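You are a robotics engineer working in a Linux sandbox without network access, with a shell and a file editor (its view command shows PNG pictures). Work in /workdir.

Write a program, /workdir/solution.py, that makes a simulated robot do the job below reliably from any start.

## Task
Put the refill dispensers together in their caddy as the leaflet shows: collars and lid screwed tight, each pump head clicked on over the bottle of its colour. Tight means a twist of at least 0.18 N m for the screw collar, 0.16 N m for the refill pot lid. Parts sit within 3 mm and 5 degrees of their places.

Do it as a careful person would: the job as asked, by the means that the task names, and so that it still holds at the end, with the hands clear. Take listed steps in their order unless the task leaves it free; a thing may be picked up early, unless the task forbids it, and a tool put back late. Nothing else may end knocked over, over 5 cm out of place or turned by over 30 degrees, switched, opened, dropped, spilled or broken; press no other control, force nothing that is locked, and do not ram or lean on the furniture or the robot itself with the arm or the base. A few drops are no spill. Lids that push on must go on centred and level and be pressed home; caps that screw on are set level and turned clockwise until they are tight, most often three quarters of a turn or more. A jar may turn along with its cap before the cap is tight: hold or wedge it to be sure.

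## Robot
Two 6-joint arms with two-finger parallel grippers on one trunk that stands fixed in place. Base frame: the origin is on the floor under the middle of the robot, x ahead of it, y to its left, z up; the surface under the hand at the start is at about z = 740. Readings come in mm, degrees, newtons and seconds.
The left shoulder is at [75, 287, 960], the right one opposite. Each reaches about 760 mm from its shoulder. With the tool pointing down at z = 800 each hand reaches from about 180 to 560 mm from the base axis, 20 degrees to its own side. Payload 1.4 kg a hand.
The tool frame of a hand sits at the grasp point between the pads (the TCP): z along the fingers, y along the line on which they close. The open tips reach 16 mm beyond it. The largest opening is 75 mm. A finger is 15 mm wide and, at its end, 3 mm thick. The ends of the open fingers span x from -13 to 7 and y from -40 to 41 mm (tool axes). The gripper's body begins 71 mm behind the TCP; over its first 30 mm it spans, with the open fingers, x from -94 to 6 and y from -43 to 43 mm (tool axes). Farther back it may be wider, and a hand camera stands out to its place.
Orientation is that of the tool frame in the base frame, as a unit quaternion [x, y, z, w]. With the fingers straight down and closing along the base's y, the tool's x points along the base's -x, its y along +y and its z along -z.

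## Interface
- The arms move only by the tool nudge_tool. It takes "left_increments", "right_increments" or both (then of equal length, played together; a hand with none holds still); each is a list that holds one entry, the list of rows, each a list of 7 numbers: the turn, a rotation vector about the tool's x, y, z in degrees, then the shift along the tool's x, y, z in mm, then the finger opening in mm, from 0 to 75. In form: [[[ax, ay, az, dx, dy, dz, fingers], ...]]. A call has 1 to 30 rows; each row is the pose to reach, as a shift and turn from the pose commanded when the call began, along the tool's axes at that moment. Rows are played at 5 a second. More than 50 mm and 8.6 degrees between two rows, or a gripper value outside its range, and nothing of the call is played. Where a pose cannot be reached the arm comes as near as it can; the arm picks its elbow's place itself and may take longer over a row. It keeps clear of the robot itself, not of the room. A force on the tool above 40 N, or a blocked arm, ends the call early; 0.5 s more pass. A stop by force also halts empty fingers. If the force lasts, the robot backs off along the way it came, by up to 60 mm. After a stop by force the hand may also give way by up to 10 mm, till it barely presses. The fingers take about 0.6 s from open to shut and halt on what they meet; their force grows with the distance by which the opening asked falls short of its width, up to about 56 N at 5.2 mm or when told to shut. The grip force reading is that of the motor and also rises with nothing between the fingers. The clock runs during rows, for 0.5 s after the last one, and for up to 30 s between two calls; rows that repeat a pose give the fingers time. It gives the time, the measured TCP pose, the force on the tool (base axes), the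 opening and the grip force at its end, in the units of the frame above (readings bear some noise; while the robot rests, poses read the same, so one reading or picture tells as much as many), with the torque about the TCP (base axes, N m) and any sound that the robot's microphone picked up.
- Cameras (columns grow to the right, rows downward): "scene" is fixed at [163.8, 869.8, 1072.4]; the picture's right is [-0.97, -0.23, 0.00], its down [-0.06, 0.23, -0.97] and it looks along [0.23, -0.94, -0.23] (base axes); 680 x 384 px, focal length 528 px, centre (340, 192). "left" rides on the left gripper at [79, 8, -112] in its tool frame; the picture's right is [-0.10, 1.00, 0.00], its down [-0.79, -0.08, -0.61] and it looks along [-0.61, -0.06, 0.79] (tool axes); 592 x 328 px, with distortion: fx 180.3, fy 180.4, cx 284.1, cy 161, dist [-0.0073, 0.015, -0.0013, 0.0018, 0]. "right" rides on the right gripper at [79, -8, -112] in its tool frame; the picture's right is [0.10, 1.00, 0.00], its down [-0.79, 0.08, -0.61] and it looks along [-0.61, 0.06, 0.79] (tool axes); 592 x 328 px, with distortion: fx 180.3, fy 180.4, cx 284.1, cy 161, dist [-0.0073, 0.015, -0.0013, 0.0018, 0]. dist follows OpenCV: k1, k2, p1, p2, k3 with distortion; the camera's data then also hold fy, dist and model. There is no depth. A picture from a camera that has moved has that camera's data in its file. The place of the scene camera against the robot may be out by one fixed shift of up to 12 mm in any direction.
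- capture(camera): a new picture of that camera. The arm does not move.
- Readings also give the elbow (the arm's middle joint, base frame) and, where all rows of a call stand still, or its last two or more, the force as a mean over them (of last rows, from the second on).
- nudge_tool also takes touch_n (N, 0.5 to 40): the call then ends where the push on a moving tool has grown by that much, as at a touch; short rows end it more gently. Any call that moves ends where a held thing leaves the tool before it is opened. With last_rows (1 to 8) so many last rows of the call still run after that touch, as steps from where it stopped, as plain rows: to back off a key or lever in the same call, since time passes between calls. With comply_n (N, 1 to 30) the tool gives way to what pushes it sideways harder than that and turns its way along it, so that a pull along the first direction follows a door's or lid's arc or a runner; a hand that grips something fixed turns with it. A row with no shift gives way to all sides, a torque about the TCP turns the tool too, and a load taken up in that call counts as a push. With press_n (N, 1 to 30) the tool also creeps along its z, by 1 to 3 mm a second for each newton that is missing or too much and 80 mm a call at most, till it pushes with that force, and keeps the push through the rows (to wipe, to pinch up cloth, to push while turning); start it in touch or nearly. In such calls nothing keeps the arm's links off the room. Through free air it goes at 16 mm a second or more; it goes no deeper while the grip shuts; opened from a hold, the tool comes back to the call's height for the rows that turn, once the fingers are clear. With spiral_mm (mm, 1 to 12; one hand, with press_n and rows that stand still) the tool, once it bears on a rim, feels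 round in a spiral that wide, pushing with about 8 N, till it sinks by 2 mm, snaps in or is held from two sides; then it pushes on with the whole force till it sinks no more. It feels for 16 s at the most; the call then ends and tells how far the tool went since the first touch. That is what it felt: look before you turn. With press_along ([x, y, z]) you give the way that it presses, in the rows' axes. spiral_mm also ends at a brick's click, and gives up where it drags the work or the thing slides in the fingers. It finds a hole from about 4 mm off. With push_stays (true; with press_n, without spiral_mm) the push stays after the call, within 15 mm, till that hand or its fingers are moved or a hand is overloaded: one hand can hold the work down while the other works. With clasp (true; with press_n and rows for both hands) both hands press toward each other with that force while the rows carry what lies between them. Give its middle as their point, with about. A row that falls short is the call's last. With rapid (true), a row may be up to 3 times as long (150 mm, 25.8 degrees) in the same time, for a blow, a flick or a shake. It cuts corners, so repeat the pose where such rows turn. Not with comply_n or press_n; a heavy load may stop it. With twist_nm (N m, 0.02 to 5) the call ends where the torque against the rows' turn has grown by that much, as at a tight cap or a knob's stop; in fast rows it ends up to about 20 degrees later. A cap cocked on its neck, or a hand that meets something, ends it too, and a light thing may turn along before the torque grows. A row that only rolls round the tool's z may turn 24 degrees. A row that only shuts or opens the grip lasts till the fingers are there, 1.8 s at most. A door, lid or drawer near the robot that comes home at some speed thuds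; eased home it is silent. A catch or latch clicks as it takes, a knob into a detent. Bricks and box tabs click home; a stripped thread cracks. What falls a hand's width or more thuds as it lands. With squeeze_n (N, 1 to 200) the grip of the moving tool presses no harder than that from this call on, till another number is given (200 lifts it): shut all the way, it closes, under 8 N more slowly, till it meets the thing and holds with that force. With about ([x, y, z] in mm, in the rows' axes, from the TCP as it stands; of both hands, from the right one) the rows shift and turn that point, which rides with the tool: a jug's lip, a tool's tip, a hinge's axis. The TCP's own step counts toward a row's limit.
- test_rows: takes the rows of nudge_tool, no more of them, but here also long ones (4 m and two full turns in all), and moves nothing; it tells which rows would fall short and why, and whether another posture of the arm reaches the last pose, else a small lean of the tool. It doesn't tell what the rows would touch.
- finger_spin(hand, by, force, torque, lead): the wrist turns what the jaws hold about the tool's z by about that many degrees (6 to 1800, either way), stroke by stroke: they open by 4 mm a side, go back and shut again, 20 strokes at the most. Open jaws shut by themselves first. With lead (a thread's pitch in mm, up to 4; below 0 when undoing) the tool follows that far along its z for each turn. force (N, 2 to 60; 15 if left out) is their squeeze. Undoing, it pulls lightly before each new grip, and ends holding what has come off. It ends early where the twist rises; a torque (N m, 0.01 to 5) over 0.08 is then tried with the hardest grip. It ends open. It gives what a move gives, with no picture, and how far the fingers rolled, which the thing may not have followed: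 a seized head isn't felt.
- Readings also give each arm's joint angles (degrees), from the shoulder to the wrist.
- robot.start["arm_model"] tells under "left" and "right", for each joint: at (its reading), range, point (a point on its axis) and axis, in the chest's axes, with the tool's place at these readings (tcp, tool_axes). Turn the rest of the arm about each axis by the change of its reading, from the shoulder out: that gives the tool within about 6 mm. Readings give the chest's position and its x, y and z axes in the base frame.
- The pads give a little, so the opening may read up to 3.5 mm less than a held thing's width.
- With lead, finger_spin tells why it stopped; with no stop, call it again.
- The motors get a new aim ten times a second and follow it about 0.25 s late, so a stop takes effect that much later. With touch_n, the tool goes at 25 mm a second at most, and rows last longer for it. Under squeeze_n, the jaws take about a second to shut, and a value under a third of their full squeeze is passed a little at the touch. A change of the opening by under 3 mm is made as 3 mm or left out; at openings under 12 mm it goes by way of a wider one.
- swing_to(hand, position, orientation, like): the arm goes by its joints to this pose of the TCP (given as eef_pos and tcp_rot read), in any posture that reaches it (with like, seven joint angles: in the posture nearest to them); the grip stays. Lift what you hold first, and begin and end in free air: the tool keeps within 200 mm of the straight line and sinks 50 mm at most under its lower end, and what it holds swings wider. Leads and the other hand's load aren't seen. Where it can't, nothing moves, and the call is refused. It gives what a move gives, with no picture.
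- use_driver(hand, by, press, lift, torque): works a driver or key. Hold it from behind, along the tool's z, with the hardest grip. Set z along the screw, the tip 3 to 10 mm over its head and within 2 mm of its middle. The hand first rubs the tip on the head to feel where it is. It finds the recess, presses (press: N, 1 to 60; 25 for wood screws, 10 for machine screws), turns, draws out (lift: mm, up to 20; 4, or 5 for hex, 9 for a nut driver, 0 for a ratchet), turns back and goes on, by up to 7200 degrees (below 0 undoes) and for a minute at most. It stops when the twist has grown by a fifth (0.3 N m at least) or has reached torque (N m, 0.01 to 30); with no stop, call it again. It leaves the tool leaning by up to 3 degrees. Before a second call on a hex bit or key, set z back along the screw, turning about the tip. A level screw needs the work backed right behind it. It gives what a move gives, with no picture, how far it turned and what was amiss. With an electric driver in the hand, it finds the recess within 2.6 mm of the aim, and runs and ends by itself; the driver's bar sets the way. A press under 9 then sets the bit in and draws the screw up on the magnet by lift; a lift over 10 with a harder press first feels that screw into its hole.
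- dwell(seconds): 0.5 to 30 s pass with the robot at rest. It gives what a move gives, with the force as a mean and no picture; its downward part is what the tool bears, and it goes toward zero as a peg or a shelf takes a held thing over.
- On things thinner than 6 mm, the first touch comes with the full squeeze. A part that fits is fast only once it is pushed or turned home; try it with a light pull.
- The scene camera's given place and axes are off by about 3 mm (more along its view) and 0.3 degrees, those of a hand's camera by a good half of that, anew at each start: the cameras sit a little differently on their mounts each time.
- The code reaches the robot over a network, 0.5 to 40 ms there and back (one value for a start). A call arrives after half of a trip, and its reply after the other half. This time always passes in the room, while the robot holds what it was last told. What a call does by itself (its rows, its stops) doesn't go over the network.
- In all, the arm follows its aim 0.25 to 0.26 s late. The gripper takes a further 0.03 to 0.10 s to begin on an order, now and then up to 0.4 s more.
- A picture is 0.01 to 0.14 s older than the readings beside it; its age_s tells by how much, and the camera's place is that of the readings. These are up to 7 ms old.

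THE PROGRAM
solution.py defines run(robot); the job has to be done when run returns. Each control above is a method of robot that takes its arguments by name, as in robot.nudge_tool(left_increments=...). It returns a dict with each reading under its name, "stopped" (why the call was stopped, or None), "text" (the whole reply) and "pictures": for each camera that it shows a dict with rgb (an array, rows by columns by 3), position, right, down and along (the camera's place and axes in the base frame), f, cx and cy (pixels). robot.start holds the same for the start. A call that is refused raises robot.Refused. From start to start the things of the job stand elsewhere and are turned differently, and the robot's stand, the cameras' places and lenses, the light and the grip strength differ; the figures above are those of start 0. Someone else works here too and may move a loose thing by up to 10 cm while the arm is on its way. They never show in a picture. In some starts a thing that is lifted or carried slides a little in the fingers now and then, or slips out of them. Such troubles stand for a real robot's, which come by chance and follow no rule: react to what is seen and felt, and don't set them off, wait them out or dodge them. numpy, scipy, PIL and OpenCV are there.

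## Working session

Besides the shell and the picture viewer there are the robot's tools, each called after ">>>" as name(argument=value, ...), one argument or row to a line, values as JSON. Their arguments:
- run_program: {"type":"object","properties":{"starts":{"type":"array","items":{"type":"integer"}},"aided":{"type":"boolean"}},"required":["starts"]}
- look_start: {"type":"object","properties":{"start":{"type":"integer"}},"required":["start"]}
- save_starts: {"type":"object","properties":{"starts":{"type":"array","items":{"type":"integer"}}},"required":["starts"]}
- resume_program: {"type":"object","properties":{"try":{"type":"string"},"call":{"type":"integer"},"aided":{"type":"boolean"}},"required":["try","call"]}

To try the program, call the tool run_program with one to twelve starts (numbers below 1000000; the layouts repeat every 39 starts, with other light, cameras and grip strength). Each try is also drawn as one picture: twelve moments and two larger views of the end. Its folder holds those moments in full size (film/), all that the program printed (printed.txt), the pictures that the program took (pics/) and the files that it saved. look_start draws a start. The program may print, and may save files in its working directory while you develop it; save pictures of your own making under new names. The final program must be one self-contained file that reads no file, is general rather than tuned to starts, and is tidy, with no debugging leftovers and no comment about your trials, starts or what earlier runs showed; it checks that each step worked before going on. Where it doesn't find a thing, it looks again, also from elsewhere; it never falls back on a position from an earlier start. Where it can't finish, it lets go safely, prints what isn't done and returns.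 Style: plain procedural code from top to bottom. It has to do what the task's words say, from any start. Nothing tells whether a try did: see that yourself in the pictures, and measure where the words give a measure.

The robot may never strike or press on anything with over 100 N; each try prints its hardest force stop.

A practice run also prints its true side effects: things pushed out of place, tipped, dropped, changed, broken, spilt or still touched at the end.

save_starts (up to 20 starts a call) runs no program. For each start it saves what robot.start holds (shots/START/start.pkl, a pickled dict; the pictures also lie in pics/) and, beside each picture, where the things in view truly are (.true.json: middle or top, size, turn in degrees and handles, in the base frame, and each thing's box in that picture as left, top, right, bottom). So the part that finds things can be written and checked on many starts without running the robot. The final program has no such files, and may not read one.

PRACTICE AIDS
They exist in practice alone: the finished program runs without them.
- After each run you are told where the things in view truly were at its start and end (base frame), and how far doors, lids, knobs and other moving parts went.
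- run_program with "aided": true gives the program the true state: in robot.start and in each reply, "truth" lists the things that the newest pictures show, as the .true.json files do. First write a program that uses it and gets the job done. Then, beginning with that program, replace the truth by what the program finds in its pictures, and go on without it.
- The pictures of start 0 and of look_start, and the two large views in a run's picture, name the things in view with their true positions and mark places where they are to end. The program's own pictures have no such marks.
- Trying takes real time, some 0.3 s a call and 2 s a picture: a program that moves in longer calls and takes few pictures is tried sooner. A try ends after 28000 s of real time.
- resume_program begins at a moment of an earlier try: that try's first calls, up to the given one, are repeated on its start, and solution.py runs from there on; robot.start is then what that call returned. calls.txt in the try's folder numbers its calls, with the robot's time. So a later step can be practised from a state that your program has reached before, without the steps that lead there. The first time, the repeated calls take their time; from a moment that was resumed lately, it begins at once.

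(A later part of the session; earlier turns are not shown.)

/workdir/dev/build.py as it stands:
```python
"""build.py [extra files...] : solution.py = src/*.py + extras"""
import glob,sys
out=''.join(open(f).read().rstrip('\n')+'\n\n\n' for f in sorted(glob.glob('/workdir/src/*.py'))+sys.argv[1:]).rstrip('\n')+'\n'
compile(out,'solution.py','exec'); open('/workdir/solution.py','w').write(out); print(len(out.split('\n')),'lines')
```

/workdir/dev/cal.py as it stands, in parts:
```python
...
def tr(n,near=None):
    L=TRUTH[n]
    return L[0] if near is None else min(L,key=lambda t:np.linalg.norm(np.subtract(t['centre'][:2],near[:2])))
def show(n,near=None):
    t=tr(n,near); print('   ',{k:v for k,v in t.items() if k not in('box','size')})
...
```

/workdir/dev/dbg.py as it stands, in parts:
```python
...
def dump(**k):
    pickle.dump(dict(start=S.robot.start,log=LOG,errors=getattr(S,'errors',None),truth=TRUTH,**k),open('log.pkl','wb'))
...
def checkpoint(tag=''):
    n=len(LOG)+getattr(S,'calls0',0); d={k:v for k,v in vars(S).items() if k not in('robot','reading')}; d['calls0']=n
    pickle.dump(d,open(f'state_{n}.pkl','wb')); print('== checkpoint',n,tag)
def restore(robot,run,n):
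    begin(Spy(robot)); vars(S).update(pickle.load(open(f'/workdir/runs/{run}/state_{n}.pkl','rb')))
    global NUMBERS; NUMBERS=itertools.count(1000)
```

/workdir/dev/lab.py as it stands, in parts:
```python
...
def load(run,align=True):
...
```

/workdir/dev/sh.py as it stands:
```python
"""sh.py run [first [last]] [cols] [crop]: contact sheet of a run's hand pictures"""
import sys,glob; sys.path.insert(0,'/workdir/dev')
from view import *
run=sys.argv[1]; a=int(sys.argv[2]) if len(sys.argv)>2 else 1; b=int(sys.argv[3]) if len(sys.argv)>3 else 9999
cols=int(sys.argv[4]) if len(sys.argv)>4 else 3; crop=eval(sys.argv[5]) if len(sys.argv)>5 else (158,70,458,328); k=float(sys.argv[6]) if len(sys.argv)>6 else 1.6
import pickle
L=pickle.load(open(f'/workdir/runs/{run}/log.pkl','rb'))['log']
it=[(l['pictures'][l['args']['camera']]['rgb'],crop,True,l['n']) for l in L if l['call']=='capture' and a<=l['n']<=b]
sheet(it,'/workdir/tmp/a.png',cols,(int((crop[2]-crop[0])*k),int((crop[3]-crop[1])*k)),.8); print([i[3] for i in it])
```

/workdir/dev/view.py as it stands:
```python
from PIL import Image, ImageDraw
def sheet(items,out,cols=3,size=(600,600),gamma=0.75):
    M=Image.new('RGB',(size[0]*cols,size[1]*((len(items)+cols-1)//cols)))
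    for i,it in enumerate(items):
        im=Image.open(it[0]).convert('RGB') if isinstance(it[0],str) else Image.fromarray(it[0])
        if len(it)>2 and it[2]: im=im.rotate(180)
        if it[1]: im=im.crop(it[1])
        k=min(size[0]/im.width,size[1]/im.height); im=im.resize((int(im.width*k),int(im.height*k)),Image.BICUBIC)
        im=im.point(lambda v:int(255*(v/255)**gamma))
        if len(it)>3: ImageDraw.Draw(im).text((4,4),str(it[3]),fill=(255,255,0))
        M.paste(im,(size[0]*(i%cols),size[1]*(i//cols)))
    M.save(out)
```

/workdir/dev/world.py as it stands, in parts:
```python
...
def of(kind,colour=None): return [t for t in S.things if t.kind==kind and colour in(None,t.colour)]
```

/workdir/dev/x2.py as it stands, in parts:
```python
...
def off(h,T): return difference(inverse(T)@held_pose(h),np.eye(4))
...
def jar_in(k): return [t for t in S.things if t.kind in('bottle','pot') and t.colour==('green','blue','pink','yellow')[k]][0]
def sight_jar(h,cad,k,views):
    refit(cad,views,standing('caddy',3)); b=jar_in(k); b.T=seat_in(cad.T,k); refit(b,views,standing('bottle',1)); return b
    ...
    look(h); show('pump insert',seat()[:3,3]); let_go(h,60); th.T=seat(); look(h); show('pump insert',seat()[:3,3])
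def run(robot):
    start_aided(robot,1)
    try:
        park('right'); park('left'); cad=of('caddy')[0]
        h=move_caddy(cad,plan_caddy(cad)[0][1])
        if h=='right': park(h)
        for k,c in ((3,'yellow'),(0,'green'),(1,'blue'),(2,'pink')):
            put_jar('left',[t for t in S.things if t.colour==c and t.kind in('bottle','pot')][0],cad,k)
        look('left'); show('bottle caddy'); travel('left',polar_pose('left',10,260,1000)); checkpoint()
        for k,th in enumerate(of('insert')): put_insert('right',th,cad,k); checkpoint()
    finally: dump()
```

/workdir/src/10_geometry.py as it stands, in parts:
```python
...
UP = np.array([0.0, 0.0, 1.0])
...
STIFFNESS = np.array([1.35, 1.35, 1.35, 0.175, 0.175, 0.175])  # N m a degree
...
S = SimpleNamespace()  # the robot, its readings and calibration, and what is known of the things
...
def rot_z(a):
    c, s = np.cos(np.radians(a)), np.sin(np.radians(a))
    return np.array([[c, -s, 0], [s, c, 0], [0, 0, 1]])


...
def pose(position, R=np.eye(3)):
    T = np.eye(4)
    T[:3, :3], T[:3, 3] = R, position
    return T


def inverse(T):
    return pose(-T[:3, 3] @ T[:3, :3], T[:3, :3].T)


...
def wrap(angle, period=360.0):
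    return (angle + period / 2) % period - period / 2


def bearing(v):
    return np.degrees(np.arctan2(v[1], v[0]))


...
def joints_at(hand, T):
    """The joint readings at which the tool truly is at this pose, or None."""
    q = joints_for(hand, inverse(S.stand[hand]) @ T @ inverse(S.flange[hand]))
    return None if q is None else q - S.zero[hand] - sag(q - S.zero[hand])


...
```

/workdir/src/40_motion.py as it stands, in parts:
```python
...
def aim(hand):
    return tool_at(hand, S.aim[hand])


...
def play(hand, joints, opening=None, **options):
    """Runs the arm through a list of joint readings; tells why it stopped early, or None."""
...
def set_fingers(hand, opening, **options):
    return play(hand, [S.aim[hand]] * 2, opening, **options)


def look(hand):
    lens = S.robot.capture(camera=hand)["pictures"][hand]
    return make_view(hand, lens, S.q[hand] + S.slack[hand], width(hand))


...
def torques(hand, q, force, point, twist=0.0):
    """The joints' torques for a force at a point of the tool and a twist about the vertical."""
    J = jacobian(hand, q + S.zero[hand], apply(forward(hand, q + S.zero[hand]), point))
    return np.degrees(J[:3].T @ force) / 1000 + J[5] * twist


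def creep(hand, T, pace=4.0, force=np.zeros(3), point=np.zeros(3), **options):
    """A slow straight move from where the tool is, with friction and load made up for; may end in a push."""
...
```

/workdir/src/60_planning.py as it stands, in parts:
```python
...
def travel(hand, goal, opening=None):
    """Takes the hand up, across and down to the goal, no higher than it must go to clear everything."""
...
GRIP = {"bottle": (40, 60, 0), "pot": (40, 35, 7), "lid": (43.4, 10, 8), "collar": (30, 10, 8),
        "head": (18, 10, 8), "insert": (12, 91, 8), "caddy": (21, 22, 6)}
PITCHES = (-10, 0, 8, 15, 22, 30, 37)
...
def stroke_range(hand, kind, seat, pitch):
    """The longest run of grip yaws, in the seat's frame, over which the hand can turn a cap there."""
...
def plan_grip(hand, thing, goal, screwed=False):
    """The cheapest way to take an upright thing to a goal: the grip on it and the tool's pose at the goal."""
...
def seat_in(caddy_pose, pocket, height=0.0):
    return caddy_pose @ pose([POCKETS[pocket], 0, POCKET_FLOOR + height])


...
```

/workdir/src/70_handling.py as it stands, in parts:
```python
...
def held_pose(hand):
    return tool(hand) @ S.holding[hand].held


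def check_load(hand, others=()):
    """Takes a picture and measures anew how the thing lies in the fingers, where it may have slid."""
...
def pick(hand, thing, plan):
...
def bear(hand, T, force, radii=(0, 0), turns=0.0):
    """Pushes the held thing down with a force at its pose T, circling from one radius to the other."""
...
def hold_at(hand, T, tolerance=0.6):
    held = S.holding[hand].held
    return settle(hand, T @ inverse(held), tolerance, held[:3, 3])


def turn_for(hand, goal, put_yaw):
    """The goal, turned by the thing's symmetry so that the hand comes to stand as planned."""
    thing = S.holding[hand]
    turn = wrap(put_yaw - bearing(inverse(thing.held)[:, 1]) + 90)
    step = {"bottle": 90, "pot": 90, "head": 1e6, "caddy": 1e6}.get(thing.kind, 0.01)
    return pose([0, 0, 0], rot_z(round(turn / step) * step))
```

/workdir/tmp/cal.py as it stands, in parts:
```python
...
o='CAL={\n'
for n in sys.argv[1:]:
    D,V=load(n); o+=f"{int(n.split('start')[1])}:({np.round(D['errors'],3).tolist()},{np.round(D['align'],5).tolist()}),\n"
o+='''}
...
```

```bash
cd /workdir && export OMP_NUM_THREADS=1 OPENBLAS_NUM_THREADS=1 && grep -E "namespace|hover|touch|wiggle|load|shut|check" runs/015_start1/printed.txt | cut -c1-110 | sed -n '5,50p'; python3 dev/sh.py 015_start1 130 192 7 "(216,40,406,328)" 1.0
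```

```text
yellow namespace(cost=np.float64(5.140160435705084), pitch=0, yaw=270, put_yaw=270)
  shut 39.4 [-0.07 -0.49 42.1 ]
  load pot 90 0.99 0.002 [-0.07  0.09 -0.06  0.11  0.12  0.07]
  load pot 91 0.95 0.001 [-0.05 -0.09 -0.02 -0.19  0.07  0.16]
  load pot 91 1.0 0.002 [-0.03  0.03 -0.01 -0.01  0.04  0.07]
  hover [0.54 0.72 1.67 0.05 0.02 0.  ]
  touch [ 1.4  -0.35 -1.66 -0.24 -0.21  0.05]
  wiggle [ 1.69 -0.02 -6.81 -0.05 -0.33  0.02]
green namespace(cost=np.float64(3.965094409572029), pitch=30, yaw=0, put_yaw=180)
  shut 39.1 [30.76 -0.28 51.39]
  load bottle 99 0.74 0.004 [ 0.03 -0.02  0.08 -0.13 -0.07  0.01]
  load bottle 99 0.71 0.007 [ 0.17  0.06 -0.07  0.07 -0.12  0.03]
  load bottle 98 0.79 0.007 [ 0.16  0.01  0.03  0.03 -0.1   0.07]
  hover [ 0.26  0.49  3.34  0.08 -0.04 -0.16]
  touch [-2.81 -0.74 -2.96 -0.12  0.52 -0.05]
  wiggle [-3.01 -0.62 -9.57 -0.34  0.85 -0.09]
blue namespace(cost=np.float64(2.2409697614719373), pitch=15, yaw=0, put_yaw=180)
  shut 39.4 [15.53 -0.23 58.23]
  load bottle 105 0.97 -0.001 [ 1.04 -0.17 -2.02 -0.22 -1.73 -0.73]
  load bottle 106 0.88 -0.001 [ 0.03  0.06 -0.06  0.08 -0.04 -0.03]
  load bottle 106 0.85 -0.002 [ 0.02  0.03 -0.03  0.05 -0.03 -0.04]
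  hover [ 0.42  0.56  3.14  0.14 -0.06  0.05]
  touch [-1.91 -1.08 -1.95 -0.15  0.32  0.05]
  wiggle [-2.18 -1.15 -8.46 -0.36  0.59  0.08]
pink namespace(cost=np.float64(4.0157449466746105), pitch=30, yaw=0, put_yaw=180)
  shut 39.4 [29.66  0.01 51.91]
  load bottle 96 0.81 0.008 [-0.06  0.05 -0.01  0.09 -0.03  0.07]
  load bottle 96 0.86 0.008 [ 0.06 -0.01  0.05 -0.04 -0.04  0.08]
  load bottle 96 0.82 0.007 [ 0.06  0.05 -0.04  0.05 -0.03  0.05]
  hover [ 1.04  1.83  3.32  0.39 -0.22  0.01]
  touch [-3.   -1.24 -1.76 -0.18  0.59  0.13]
  wiggle [-3.22 -0.4  -6.77 -0.22  0.81  0.24]
== checkpoint 147 
namespace(cost=np.float64(0.7735077024850353), pitch=15, yaw=105, put_yaw=285)
  shut 21.1 [23.99 -0.47 96.37]
  load insert 79 0.66 -0.007 [ 2.98  1.01 -4.31 -0.65  2.17  0.02]
  load insert 84 0.77 -0.018 [ 0.23 -0.54  0.04 -0.56 -0.02  0.01]
  load insert 54 0.72 -0.013 [ 0.06 -0.12  0.01 -0.04 -0.01  0.  ]
  hover [-0.14  0.4  21.35  0.04 -0.09 -0.  ]
== checkpoint 169 
namespace(cost=np.float64(0.7862602320245602), pitch=15, yaw=105, put_yaw=285)
  shut 21.1 [24.55 -0.73 96.54]
  load insert 81 0.87 -0.007 [ 3.88  0.86 -3.47 -0.54  0.84  0.03]
  load insert 83 0.82 -0.01 [ 0.17 -0.52  0.   -0.45 -0.1   0.01]
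  load insert 49 0.68 0.002 [10.7   2.55  2.15  1.98 -7.52 -0.12]
  hover [-0.21  0.38 20.62  0.12  0.05  0.07]
[132, 146, 149, 151, 154, 156, 158, 161, 166, 169, 171, 173, 176, 178, 180, 183, 189, 192]
```

View /workdir/tmp/a.png

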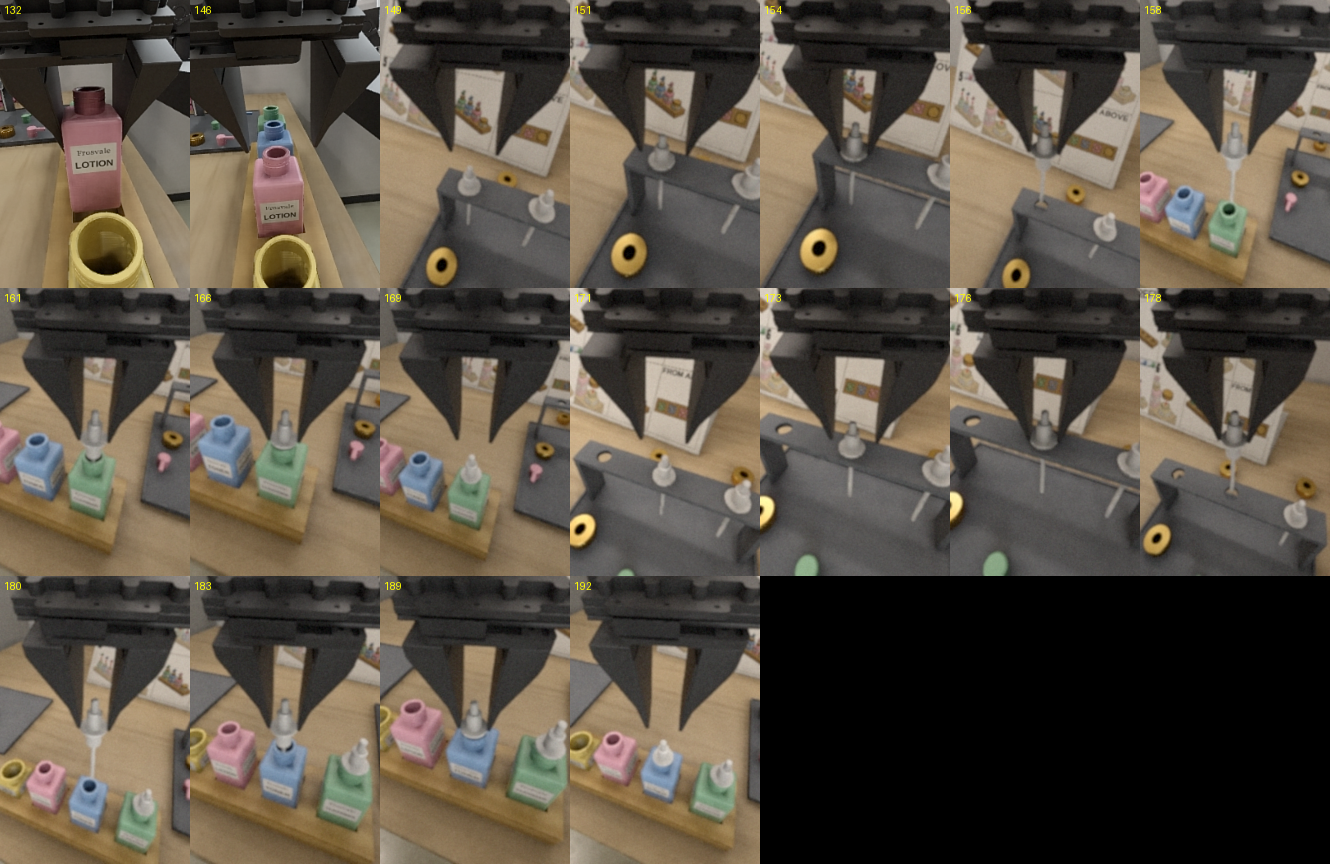

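```bash
cd /workdir && export OMP_NUM_THREADS=1 OPENBLAS_NUM_THREADS=1
sed -i 's/"insert": (12, 91, 8)/"insert": (12, 94.5, 8)/' src/60_planning.py
python3 - <<'EOF'
s=open('/workdir/dev/x2.py').read(); s=s[:s.index('def run(robot)')]; open('/workdir/dev/x2lib.py','w').write(s)
EOF
cat > dev/x3.py <<'EOF'
def twist_lag(h): return (S.aim[h]-S.q[h])
def turn_rows(h,T,a0,a1,force,step=6):
    held=S.holding[h].held; rows=[]
    for a in list(np.linspace(a0,a1,int(abs(a1-a0)/step)+2)[1:])+[a1]:
        q=joints_at(h,T@pose([0,0,0],rot_z(a))@inverse(held)); rows.append(q+S.load[h]+torques(h,q,-UP*force,held[:3,3])/STIFFNESS)
    return rows
def run(robot):
    restore(robot,'015_start1',224); cad=of('caddy')[0]; h='right'; k=0
    try:
        th=min(of('collar'),key=lambda t:t.T[0,3]); b=jar_in(k)
        plan=plan_grip(h,th,seat_in(cad.T,k,81),True); print(plan); pick(h,th,plan)
        lo,hi=stroke_range(h,'collar',seat_in(cad.T,k,81),plan.pitch); print(lo,hi)
        turn=turn_for(h,None,plan.put_yaw); seat=lambda z=0: pose(b.T[:3,3],cad.T[:3,:3])@pose([0,0,80+z])@turn
        travel(h,seat(58)@inverse(th.held))
        sight_jar(h,cad,k,[check_load(h)]); hold_at(h,seat(46),1); hold_at(h,seat(31),1)
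        sight_jar(h,cad,k,[check_load(h)]); hold_at(h,seat(30)); print('hover',off(h,seat())); checkpoint()
        for z in (24,18,12,7,2,-2):
            creep(h,seat(z)@inverse(th.held),3); print(z,off(h,seat()))
        look(h); show('screw collar',seat()[:3,3])
        z=off(h,seat())[2]; bear(h,seat(z),4,(1,2),2); z=off(h,seat())[2]; print('wig',off(h,seat())); look(h); show('screw collar',seat()[:3,3]); checkpoint()
        total=0; span=plan.put_yaw-lo; a=0
        for stroke in range(4):
            while a>-span+5:
                play(h,turn_rows(h,seat(z),a,a-20,3)); a-=20; total+=20; o=off(h,seat()); z=o[2]; t=tr('screw collar',seat()[:3,3])
                print(total,o[:5],'lag %.2f'%wrap(o[5]-a),'M',S.reading[h+'_ft_torque'][2],t['foot_top_z'][0],t['yaw'],tr('bottle caddy')['yaw'],[x for x in S.reading['text'].split('\n') if not x.startswith(('time','left','right','chest'))])
                if wrap(o[5]-a)>3: break
            if wrap(o[5]-a)>3: break
            look(h); set_fingers(h,42); play(h,turn_rows(h,seat(z),a,hi-plan.put_yaw,0,8)); a=hi-plan.put_yaw; hold_at(h,seat(z)@pose([0,0,0],rot_z(a))); set_fingers(h,0); checkpoint()
        look(h)
    finally: dump()
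EOF
python3 dev/build.py dev/dbg.py dev/cal.py dev/world.py dev/x2lib.py dev/x3.py
```

```text
1211 lines
```

>>> resume_program(
  try="015_start1",
  call=224,
  aided=true,
)

```text
start 1: the program ran to its end; ended at 463 s after 78 calls; force stops 0; side effects: rd collar1 is still touched; rd pump2 is still touched; picture: runs/016_start1/film.png
truly, at the start (base frame, mm): bottle caddy middle [431.0, 27.0, 755.0], turned -43.0 degrees; cleanser dispenser middle [597.0, 172.0, 787.0], turned -46.0 degrees; pump insert middle [522.0, -178.0, 812.0], turned -91.0 degrees; toner dispenser middle [503.0, 345.0, 795.0], turned -12.0 degrees; pump insert middle [521.0, -248.0, 812.0], turned -91.0 degrees; lotion dispenser middle [627.0, 336.0, 787.0], turned 25.0 degrees; pump insert middle [521.0, -318.0, 812.0], turned -91.0 degrees; refill pot middle [511.0, 270.0, 776.0], turned 66.0 degrees; screw collar middle [470.0, -167.0, 756.0], turned -64.0 degrees; pump head middle [444.0, -244.0, 757.0], turned -36.0 degrees; screw collar middle [620.0, -348.0, 748.0], turned 56.0 degrees; pump head middle [380.0, -299.0, 757.0], turned -101.0 degrees; screw collar middle [608.0, -213.0, 748.0], turned -77.0 degrees; pump head middle [409.0, -153.0, 757.0], turned -100.0 degrees; refill pot lid middle [431.0, 300.0, 756.0], turned -47.0 degrees; bottle board middle [465.0, 300.0, 745.0], turned -90.0 degrees
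truly, at the end (base frame, mm): bottle caddy middle [317.0, 19.0, 755.0], turned 90.0 degrees; cleanser dispenser middle [316.0, -74.0, 795.0], turned -92.0 degrees; pump insert middle [316.0, -73.0, 817.0], turned -76.0 degrees; toner dispenser middle [317.0, -11.0, 795.0], turned -90.0 degrees; pump insert middle [316.0, -11.0, 817.0], turned -70.0 degrees; lotion dispenser middle [318.0, 50.0, 795.0], turned -90.0 degrees; pump insert middle [318.0, 49.0, 816.0], turned -87.0 degrees; refill pot middle [318.0, 113.0, 776.0], turned 90.0 degrees; screw collar middle [316.0, -74.0, 841.0], turned 101.0 degrees; pump head middle [444.0, -244.0, 757.0], turned -36.0 degrees; screw collar middle [620.0, -348.0, 748.0], turned 56.0 degrees; pump head middle [380.0, -299.0, 757.0], turned -101.0 degrees; screw collar middle [608.0, -213.0, 748.0], turned -77.0 degrees; pump head middle [410.0, -153.0, 757.0], turned -100.0 degrees; refill pot lid middle [431.0, 300.0, 756.0], turned -47.0 degrees; pump board middle [457.0, -247.0, 789.0], turned -91.0 degrees
  load collar 44 0.66 0.008 [ 0.04  0.3   0.05 -0.03 -0.08  0.  ]
  refit caddy 60 0.64 0.0 [-0.18  0.08  0.04  0.    0.   -0.27] [314.79  18.92 739.96]
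  refit bottle 64 0.95 -0.006 [ 1.29 -0.35  0.02  0.01  0.02 -0.07] [314.34 -74.42 748.  ]
hover [ 0.2  -0.56 30.05  0.03 -0.01  0.13]
== checkpoint 243 
24 [ 0.11 -0.42 23.76 -0.06  0.11  0.06]
18 [ 0.35 -0.11 16.84  0.13 -0.11  0.05]
12 [ 0.43 -0.05 14.56  0.04 -0.02  0.05]
7 [-0.34 -0.52  6.33 -0.1   0.14  0.05]
2 [-0.41 -0.59  5.8  -0.09  0.13  0.03]
-2 [-0.62 -0.78  5.52 -0.17  0.22  0.03]
    {'name': 'screw collar', 'centre': [316.0, -74.0, 844.0], 'yaw': 176.0, 'tilt': 0, 'foot_top_z': [836.0, 853.0]}
wig [-1.16 -1.17  5.6  -0.09  0.16  0.03]
    {'name': 'screw collar', 'centre': [317.0, -74.0, 844.0], 'yaw': 176.0, 'tilt': 0, 'foot_top_z': [836.0, 853.0]}
== checkpoint 252 
20 [-1.1  -1.25  5.71  0.24  0.46] lag 0.92 M 0.04 836.0 157.0 90.0 []
40 [-1.3  -0.82  5.5   0.23  0.44] lag 0.78 M 0.05 835.0 137.0 90.0 []
60 [-0.59 -0.97  5.28  0.01  0.51] lag 0.56 M 0.09 835.0 117.0 90.0 []
80 [-1.   -0.75  5.48 -0.03  0.49] lag 0.85 M 0.06 835.0 97.0 90.0 []
== checkpoint 261 
100 [-0.02 -0.29  4.61  0.28  0.09] lag 0.94 M 0.03 835.0 78.0 90.0 []
120 [-0.16 -0.44  4.26  0.32  0.15] lag 0.91 M 0.12 835.0 58.0 90.0 []
140 [-0.03 -1.12  4.03  0.3   0.43] lag 1.09 M 0.05 835.0 38.0 90.0 []
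160 [-0.58 -0.9   3.99 -0.12  0.43] lag 0.62 M 0.05 835.0 18.0 90.0 []
180 [-0.72 -1.27  3.73  0.07  0.51] lag 0.66 M 0.04 834.0 -2.0 90.0 []
200 [-0.44 -1.73  3.69 -0.16  0.43] lag 0.61 M 0.03 834.0 -22.0 90.0 []
== checkpoint 272 
220 [-0.41 -0.69  1.91  0.11  0.31] lag 0.57 M 0.08 834.0 -41.0 90.0 []
240 [-0.88 -0.85  1.42  0.03  0.15] lag 0.98 M 0.03 834.0 -61.0 90.0 []
260 [-1.17 -0.78  0.97  0.08  0.31] lag 0.79 M 0.02 834.0 -81.0 90.0 []
280 [-0.97 -0.67  1.14 -0.13  0.53] lag 0.65 M 0.03 833.0 -101.0 90.0 []
300 [-1.41 -1.01  0.86 -0.13  0.58] lag 0.82 M 0.07 833.0 -121.0 90.0 []
320 [-1.49 -1.15  0.9  -0.21  0.52] lag 0.64 M 0.02 833.0 -141.0 90.0 []
== checkpoint 288 
340 [-1.01 -1.07 -0.99 -0.    0.21] lag 0.86 M 0.08 833.0 -159.0 90.0 []
360 [-0.68 -0.76 -1.2   0.2   0.11] lag 0.97 M 0.04 833.0 -179.0 90.0 []
380 [-1.32 -1.39 -1.6   0.22  0.35] lag 0.83 M 0.1 833.0 161.0 90.0 []
400 [-1.19 -1.28 -1.67  0.12  0.35] lag 0.66 M 0.06 832.0 141.0 90.0 []
420 [-1.46 -0.82 -2.07 -0.09  0.55] lag 0.80 M 0.07 832.0 121.0 90.0 []
440 [-1.03 -0.97 -2.17 -0.17  0.64] lag 0.73 M 0.04 832.0 101.0 90.0 []
== checkpoint 301
```

```bash
cd /workdir && export OMP_NUM_THREADS=1 OPENBLAS_NUM_THREADS=1 && head -12 runs/016_start1/printed.txt; python3 dev/sh.py 016_start1 1 192 6 "(196,60,426,300)" 1.0
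python3 - <<'EOF'
s=open('/workdir/dev/x3.py').read(); s=s[:s.index('def run(robot)')]; open('/workdir/dev/x2lib.py','a').write(s)
EOF
cat > dev/x3.py <<'EOF'
def run(robot):
    restore(robot,'016_start1',301); cad=of('caddy')[0]; h='right'; k=0
    try:
        th=S.holding[h]; b=jar_in(k); base=held_pose(h); z=0; a=0; total=440; step=20; tight=0
        seat=lambda z=0: pose([*b.T[:2,3],base[2,3]+z],rot_z(bearing(base[:,0])))
        for stroke in range(8):
            while a>-85:
                play(h,turn_rows(h,seat(z),a,a-step,3)); a-=step; total+=step; o=off(h,seat()); z=o[2]; t=tr('screw collar',seat()[:3,3]); lag=wrap(o[5]-a)
                if step<20 or lag>1.1 or a<-85: print(total,o[:5],'lag %.2f'%lag,'M',S.reading[h+'_ft_torque'][2],t['foot_top_z'][0],t['yaw'],tr('bottle caddy')['yaw'],[x for x in S.reading['text'].split('\n') if not x.startswith(('time','left','right','chest'))])
                if lag>1.3 or total>560: step=5
                tight+=lag>1.5
                if tight>12: return
            set_fingers(h,42); play(h,turn_rows(h,seat(z),a,0,0,8)); a=0; hold_at(h,seat(z+1)); set_fingers(h,0); checkpoint()
    finally: look(h); dump()
EOF
python3 dev/build.py dev/dbg.py dev/cal.py dev/world.py dev/x2lib.py dev/x3.py
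```

```text
namespace(cost=np.float64(4.919369673194126), pitch=-10, yaw=195, put_yaw=np.float64(-77.96297701161458))
  refit collar 73 0.8 0.001 [ 1.23 -2.92 -0.   -0.    0.    0.  ] [ 471.23 -169.92  748.  ]
  refit collar 147 0.64 -0.003 [-0.13  0.13  0.06 -0.    0.    0.  ] [ 471.1  -169.79  748.06]
  shut 30.3 [-2.    0.1  18.85]
  refit collar 45 0.56 -0.0 [ 1.17  1.6   0.   -0.01 -0.   -0.  ] [ 472.27 -168.18  748.06]
  load collar 44 0.63 0.006 [ 0.43 -0.06 -0.14  0.1   0.15 -0.  ]
-152.96297701161458 -32.962977011614576
  load collar 44 0.68 0.014 [ 0.   -0.03  0.01  0.12 -0.23  0.  ]
  refit caddy 63 0.68 0.001 [-1.79 -0.7   0.04  0.   -0.   -0.28] [314.98  18.83 739.93]
  refit bottle 75 0.8 -0.011 [ 0.4   0.04 -0.01  0.02  0.02  0.4 ] [314.08 -74.11 747.94]
  load collar 44 0.66 0.008 [ 0.04  0.3   0.05 -0.03 -0.08  0.  ]
  refit caddy 60 0.64 0.0 [-0.18  0.08  0.04  0.    0.   -0.27] [314.79  18.92 739.96]
[3, 5, 9, 11, 14, 17, 26, 28, 33, 44, 55, 71, 78]
1201 lines
```

>>> resume_program(
  try="016_start1",
  call=301,
  aided=true,
)

```text
start 1: the program ran to its end; ended at 506 s after 39 calls; force stops 0; side effects: rd green bottle is still touched; rd collar1 is still touched; picture: runs/017_start1/film.png
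truly, at the start (base frame, mm): bottle caddy middle [431.0, 27.0, 755.0], turned -43.0 degrees; cleanser dispenser middle [597.0, 172.0, 787.0], turned -46.0 degrees; pump insert middle [522.0, -178.0, 812.0], turned -91.0 degrees; toner dispenser middle [503.0, 345.0, 795.0], turned -12.0 degrees; pump insert middle [521.0, -248.0, 812.0], turned -91.0 degrees; lotion dispenser middle [627.0, 336.0, 787.0], turned 25.0 degrees; pump insert middle [521.0, -318.0, 812.0], turned -91.0 degrees; refill pot middle [511.0, 270.0, 776.0], turned 66.0 degrees; screw collar middle [470.0, -167.0, 756.0], turned -64.0 degrees; pump head middle [444.0, -244.0, 757.0], turned -36.0 degrees; screw collar middle [620.0, -348.0, 748.0], turned 56.0 degrees; pump head middle [380.0, -299.0, 757.0], turned -101.0 degrees; screw collar middle [608.0, -213.0, 748.0], turned -77.0 degrees; pump head middle [409.0, -153.0, 757.0], turned -100.0 degrees; refill pot lid middle [431.0, 300.0, 756.0], turned -47.0 degrees; bottle board middle [465.0, 300.0, 745.0], turned -90.0 degrees
truly, at the end (base frame, mm): bottle caddy middle [317.0, 19.0, 755.0], turned 90.0 degrees; cleanser dispenser middle [316.0, -74.0, 795.0], turned -92.0 degrees; pump insert middle [316.0, -74.0, 816.0], turned -76.0 degrees; toner dispenser middle [317.0, -11.0, 795.0], turned -90.0 degrees; pump insert middle [316.0, -11.0, 816.0], turned -71.0 degrees; lotion dispenser middle [318.0, 51.0, 795.0], turned -90.0 degrees; pump insert middle [318.0, 50.0, 816.0], turned -87.0 degrees; refill pot middle [318.0, 113.0, 776.0], turned 89.0 degrees; screw collar middle [316.0, -74.0, 839.0], turned -81.0 degrees; pump head middle [444.0, -244.0, 757.0], turned -36.0 degrees; screw collar middle [620.0, -348.0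, 748.0], turned 56.0 degrees; pump head middle [380.0, -299.0, 757.0], turned -101.0 degrees; screw collar middle [608.0, -213.0, 748.0], turned -77.0 degrees; pump head middle [410.0, -153.0, 757.0], turned -100.0 degrees; refill pot lid middle [431.0, 300.0, 756.0], turned -47.0 degrees; pump board middle [457.0, -247.0, 789.0], turned -91.0 degrees
500 [-1.58  0.51 -1.4   0.34  0.61] lag 1.33 M 0.1 832.0 42.0 90.0 []
505 [-1.58  0.65 -1.54  0.42  0.55] lag 1.49 M 0.15 832.0 38.0 90.0 []
510 [-1.39  0.71 -1.33 -0.04  0.79] lag 1.20 M 0.24 832.0 32.0 90.0 []
515 [-1.08  0.35 -1.57  0.44  0.66] lag 1.40 M 0.1 832.0 27.0 90.0 []
520 [-1.27  0.63 -1.69  0.13  0.41] lag 1.62 M 0.19 832.0 23.0 90.0 []
525 [-1.52  0.39 -1.8   0.28  0.77] lag 1.35 M 0.18 832.0 17.0 90.0 []
== checkpoint 314 
530 [-0.1  -0.13 -1.35  0.4  -0.24] lag 0.77 M 0.08 832.0 18.0 90.0 []
535 [-0.32 -0.26 -1.49  0.38  0.02] lag 0.97 M 0.05 831.0 13.0 90.0 []
540 [-0.01  0.07 -1.28  0.25  0.04] lag 0.72 M 0.05 831.0 8.0 90.0 []
545 [ 0.1   0.09 -1.27  0.37 -0.1 ] lag 0.91 M 0.08 831.0 3.0 90.0 []
550 [-1.12  0.25 -1.45  0.17  0.07] lag 0.93 M 0.12 831.0 -2.0 90.0 []
555 [-0.32 -0.59 -1.64  0.25 -0.14] lag 1.40 M 0.14 831.0 -7.0 90.0 []
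560 [-0.7  -0.06 -1.55  0.37 -0.02] lag 1.59 M 0.17 831.0 -11.0 90.0 []
565 [-1.02 -0.29 -1.62  0.4   0.03] lag 1.65 M 0.15 831.0 -16.0 90.0 []
570 [-0.63 -0.19 -1.69  0.23  0.21] lag 1.60 M 0.15 831.0 -21.0 90.0 []
575 [-0.05 -0.27 -1.56  0.2   0.14] lag 1.97 M 0.17 831.0 -26.0 90.0 []
580 [-1.1  -1.08 -1.68  0.19  0.15] lag 1.91 M 0.19 831.0 -31.0 90.0 []
585 [-0.74 -0.19 -1.71  0.18  0.2 ] lag 1.80 M 0.2 831.0 -36.0 90.0 []
590 [-0.89 -0.05 -1.75  0.09  0.24] lag 2.15 M 0.2 831.0 -41.0 90.0 []
595 [-0.89 -0.36 -1.81  0.28  0.41] lag 1.86 M 0.26 831.0 -46.0 90.0 []
600 [-0.87 -0.04 -1.88 -0.04  0.67] lag 2.02 M 0.3 831.0 -51.0 90.0 []
605 [-0.9   0.12 -1.89 -0.01  0.84] lag 2.15 M 0.33 831.0 -56.0 90.0 []
610 [-0.91  0.03 -1.86  0.07  0.96] lag 2.36 M 0.3 831.0 -61.0 90.0 []
== checkpoint 334 
615 [-0.53 -0.34 -1.44  0.46  0.  ] lag 0.70 M 0.06 831.0 -62.0 90.0 []
620 [-0.29 -0.37 -1.5   0.45  0.02] lag 0.81 M 0.02 831.0 -67.0 90.0 []
625 [-0.64 -0.41 -1.44  0.48 -0.05] lag 1.29 M 0.1 831.0 -71.0 90.0 []
630 [-0.76 -0.15 -1.47  0.43 -0.06] lag 1.37 M 0.13 831.0 -76.0 90.0 []
635 [-0.84  0.13 -1.55  0.31  0.16] lag 1.60 M 0.15 831.0 -81.0 90.0 []
```

View /workdir/tmp/a.png

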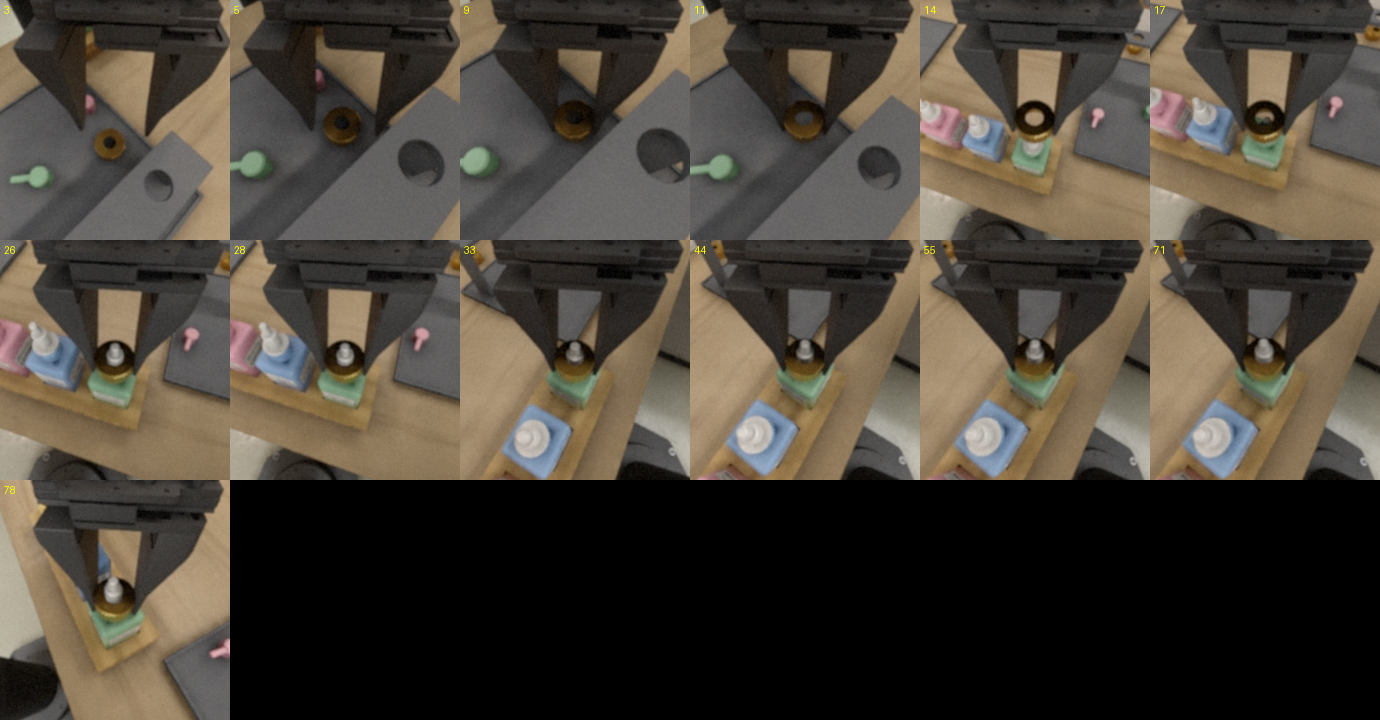

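```bash
cd /workdir && export OMP_NUM_THREADS=1 OPENBLAS_NUM_THREADS=1 && cat > dev/x3.py <<'EOF'
def run(robot):
    restore(robot,'016_start1',301); cad=of('caddy')[0]; h='right'; k=0
    try:
        th=S.holding[h]; b=jar_in(k); base=held_pose(h); z=0; a=0; total=440; step=15; tight=0
        seat=lambda z=0: pose([*b.T[:2,3],base[2,3]+z],rot_z(bearing(base[:,0])-30))
        for stroke in range(9):
            set_fingers(h,42); z=7-(total-440)/120; play(h,turn_rows(h,seat(z+1),30 if not stroke else a,0,0,8)); a=0; hold_at(h,seat(z)); set_fingers(h,0,squeeze_n=200); checkpoint()
            while a>-85:
                play(h,turn_rows(h,seat(z),a,a-step,2)); a-=step; total+=step; o=off(h,seat()); z=o[2]; t=tr('screw collar',seat()[:3,3]); lag=wrap(o[5]-a)
                if step<15 or lag>1.1 or a<-85: print(total,o[:3],'lag %.2f'%lag,'J6 %.2f'%(S.aim[h]-S.q[h])[5],'M',S.reading[h+'_ft_torque'][2],t['foot_top_z'][0],t['yaw'],tr('bottle caddy')['yaw'],[x for x in S.reading['text'].split('\n') if not x.startswith(('time','left','right','chest'))])
                if lag>1.3: step=4
                tight+=lag>1.5
                if tight>18: return
    finally: look(h); dump()
EOF
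python3 dev/build.py dev/dbg.py dev/cal.py dev/world.py dev/x2lib.py dev/x3.py
```

```text
1201 lines
```

>>> resume_program(
  try="016_start1",
  call=301,
  aided=true,
)

```text
start 1: the program ran to its end; ended at 546 s after 69 calls; force stops 0; side effects: rd collar1 is still touched; picture: runs/018_start1/film.png
truly, at the start (base frame, mm): bottle caddy middle [431.0, 27.0, 755.0], turned -43.0 degrees; cleanser dispenser middle [597.0, 172.0, 787.0], turned -46.0 degrees; pump insert middle [522.0, -178.0, 812.0], turned -91.0 degrees; toner dispenser middle [503.0, 345.0, 795.0], turned -12.0 degrees; pump insert middle [521.0, -248.0, 812.0], turned -91.0 degrees; lotion dispenser middle [627.0, 336.0, 787.0], turned 25.0 degrees; pump insert middle [521.0, -318.0, 812.0], turned -91.0 degrees; refill pot middle [511.0, 270.0, 776.0], turned 66.0 degrees; screw collar middle [470.0, -167.0, 756.0], turned -64.0 degrees; pump head middle [444.0, -244.0, 757.0], turned -36.0 degrees; screw collar middle [620.0, -348.0, 748.0], turned 56.0 degrees; pump head middle [380.0, -299.0, 757.0], turned -101.0 degrees; screw collar middle [608.0, -213.0, 748.0], turned -77.0 degrees; pump head middle [409.0, -153.0, 757.0], turned -100.0 degrees; refill pot lid middle [431.0, 300.0, 756.0], turned -47.0 degrees; bottle board middle [465.0, 300.0, 745.0], turned -90.0 degrees
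truly, at the end (base frame, mm): bottle caddy middle [368.0, -1.0, 755.0], turned 54.0 degrees; cleanser dispenser middle [314.0, -77.0, 795.0], turned -128.0 degrees; pump insert middle [314.0, -76.0, 816.0], turned -109.0 degrees; toner dispenser middle [351.0, -26.0, 795.0], turned -126.0 degrees; pump insert middle [350.0, -25.0, 816.0], turned -105.0 degrees; lotion dispenser middle [387.0, 24.0, 795.0], turned -125.0 degrees; pump insert middle [386.0, 24.0, 816.0], turned -122.0 degrees; refill pot middle [422.0, 75.0, 776.0], turned 54.0 degrees; screw collar middle [314.0, -76.0, 838.0], turned 116.0 degrees; pump head middle [444.0, -244.0, 757.0], turned -36.0 degrees; screw collar middle [620.0, -348.0, 748.0], turned 56.0 degrees; pump head middle [380.0, -299.0, 757.0], turned -101.0 degrees; screw collar middle [608.0, -213.0, 748.0], turned -77.0 degrees; pump head middle [410.0, -153.0, 757.0], turned -100.0 degrees; refill pot lid middle [431.0, 300.0, 756.0], turned -47.0 degrees; pump board middle [457.0, -247.0, 789.0], turned -91.0 degrees
== checkpoint 306 
530 [-1.29 -0.33  6.66] lag 0.73 J6 0.51 M 0.06 832.0 12.0 90.0 []
== checkpoint 317 
620 [-1.59 -0.91  4.83] lag 0.64 J6 0.43 M 0.05 831.0 -77.0 90.0 []
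== checkpoint 332 
710 [-1.54 -0.4   4.37] lag 0.78 J6 0.64 M 0.04 830.0 -165.0 90.0 []
== checkpoint 343 
740 [-1.15 -0.09  3.96] lag 1.49 J6 1.17 M 0.17 830.0 169.0 90.0 []
744 [-1.27 -0.    3.89] lag 2.22 J6 1.82 M 0.23 830.0 165.0 90.0 []
748 [-1.14 -0.    4.03] lag 2.64 J6 2.15 M 0.33 830.0 162.0 90.0 []
752 [-1.95  0.66  3.94] lag 2.43 J6 1.96 M 0.31 830.0 161.0 90.0 []
756 [-2.61  0.91  3.98] lag 2.46 J6 2.14 M 0.29 830.0 161.0 90.0 []
760 [-2.35  1.19  4.06] lag 3.29 J6 2.90 M 0.43 830.0 158.0 89.0 []
764 [-2.38  1.27  4.08] lag 3.88 J6 3.28 M 0.52 830.0 155.0 89.0 []
768 [-2.49  1.45  3.92] lag 3.28 J6 2.81 M 0.43 830.0 151.0 86.0 []
772 [-2.44  1.47  4.14] lag 3.25 J6 2.77 M 0.49 830.0 147.0 83.0 []
776 [-0.91  1.97  3.74] lag 3.75 J6 3.19 M 0.48 830.0 144.0 80.0 []
780 [-1.32  3.18  4.05] lag 3.04 J6 2.83 M 0.41 830.0 139.0 76.0 []
784 [-0.32  2.38  4.25] lag 3.75 J6 3.35 M 0.63 830.0 136.0 73.0 []
788 [-0.16  2.31  4.22] lag 3.19 J6 2.94 M 0.47 830.0 131.0 69.0 []
792 [0.32 1.88 4.15] lag 3.05 J6 2.70 M 0.39 830.0 127.0 65.0 []
796 [-0.07  1.49  4.14] lag 3.10 J6 2.73 M 0.42 830.0 123.0 61.0 []
== checkpoint 364 
800 [-0.57  0.12  3.14] lag 2.47 J6 2.02 M 0.3 830.0 123.0 61.0 []
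804 [-1.3  -0.51  2.93] lag 2.76 J6 2.13 M 0.34 830.0 123.0 61.0 []
808 [-2.29 -0.76  3.1 ] lag 2.74 J6 2.16 M 0.32 830.0 123.0 61.0 []
812 [-2.25  1.15  2.98] lag 2.87 J6 2.47 M 0.38 830.0 119.0 58.0 []
816 [-1.75  2.06  2.96] lag 3.25 J6 2.75 M 0.44 830.0 116.0 54.0 []
```

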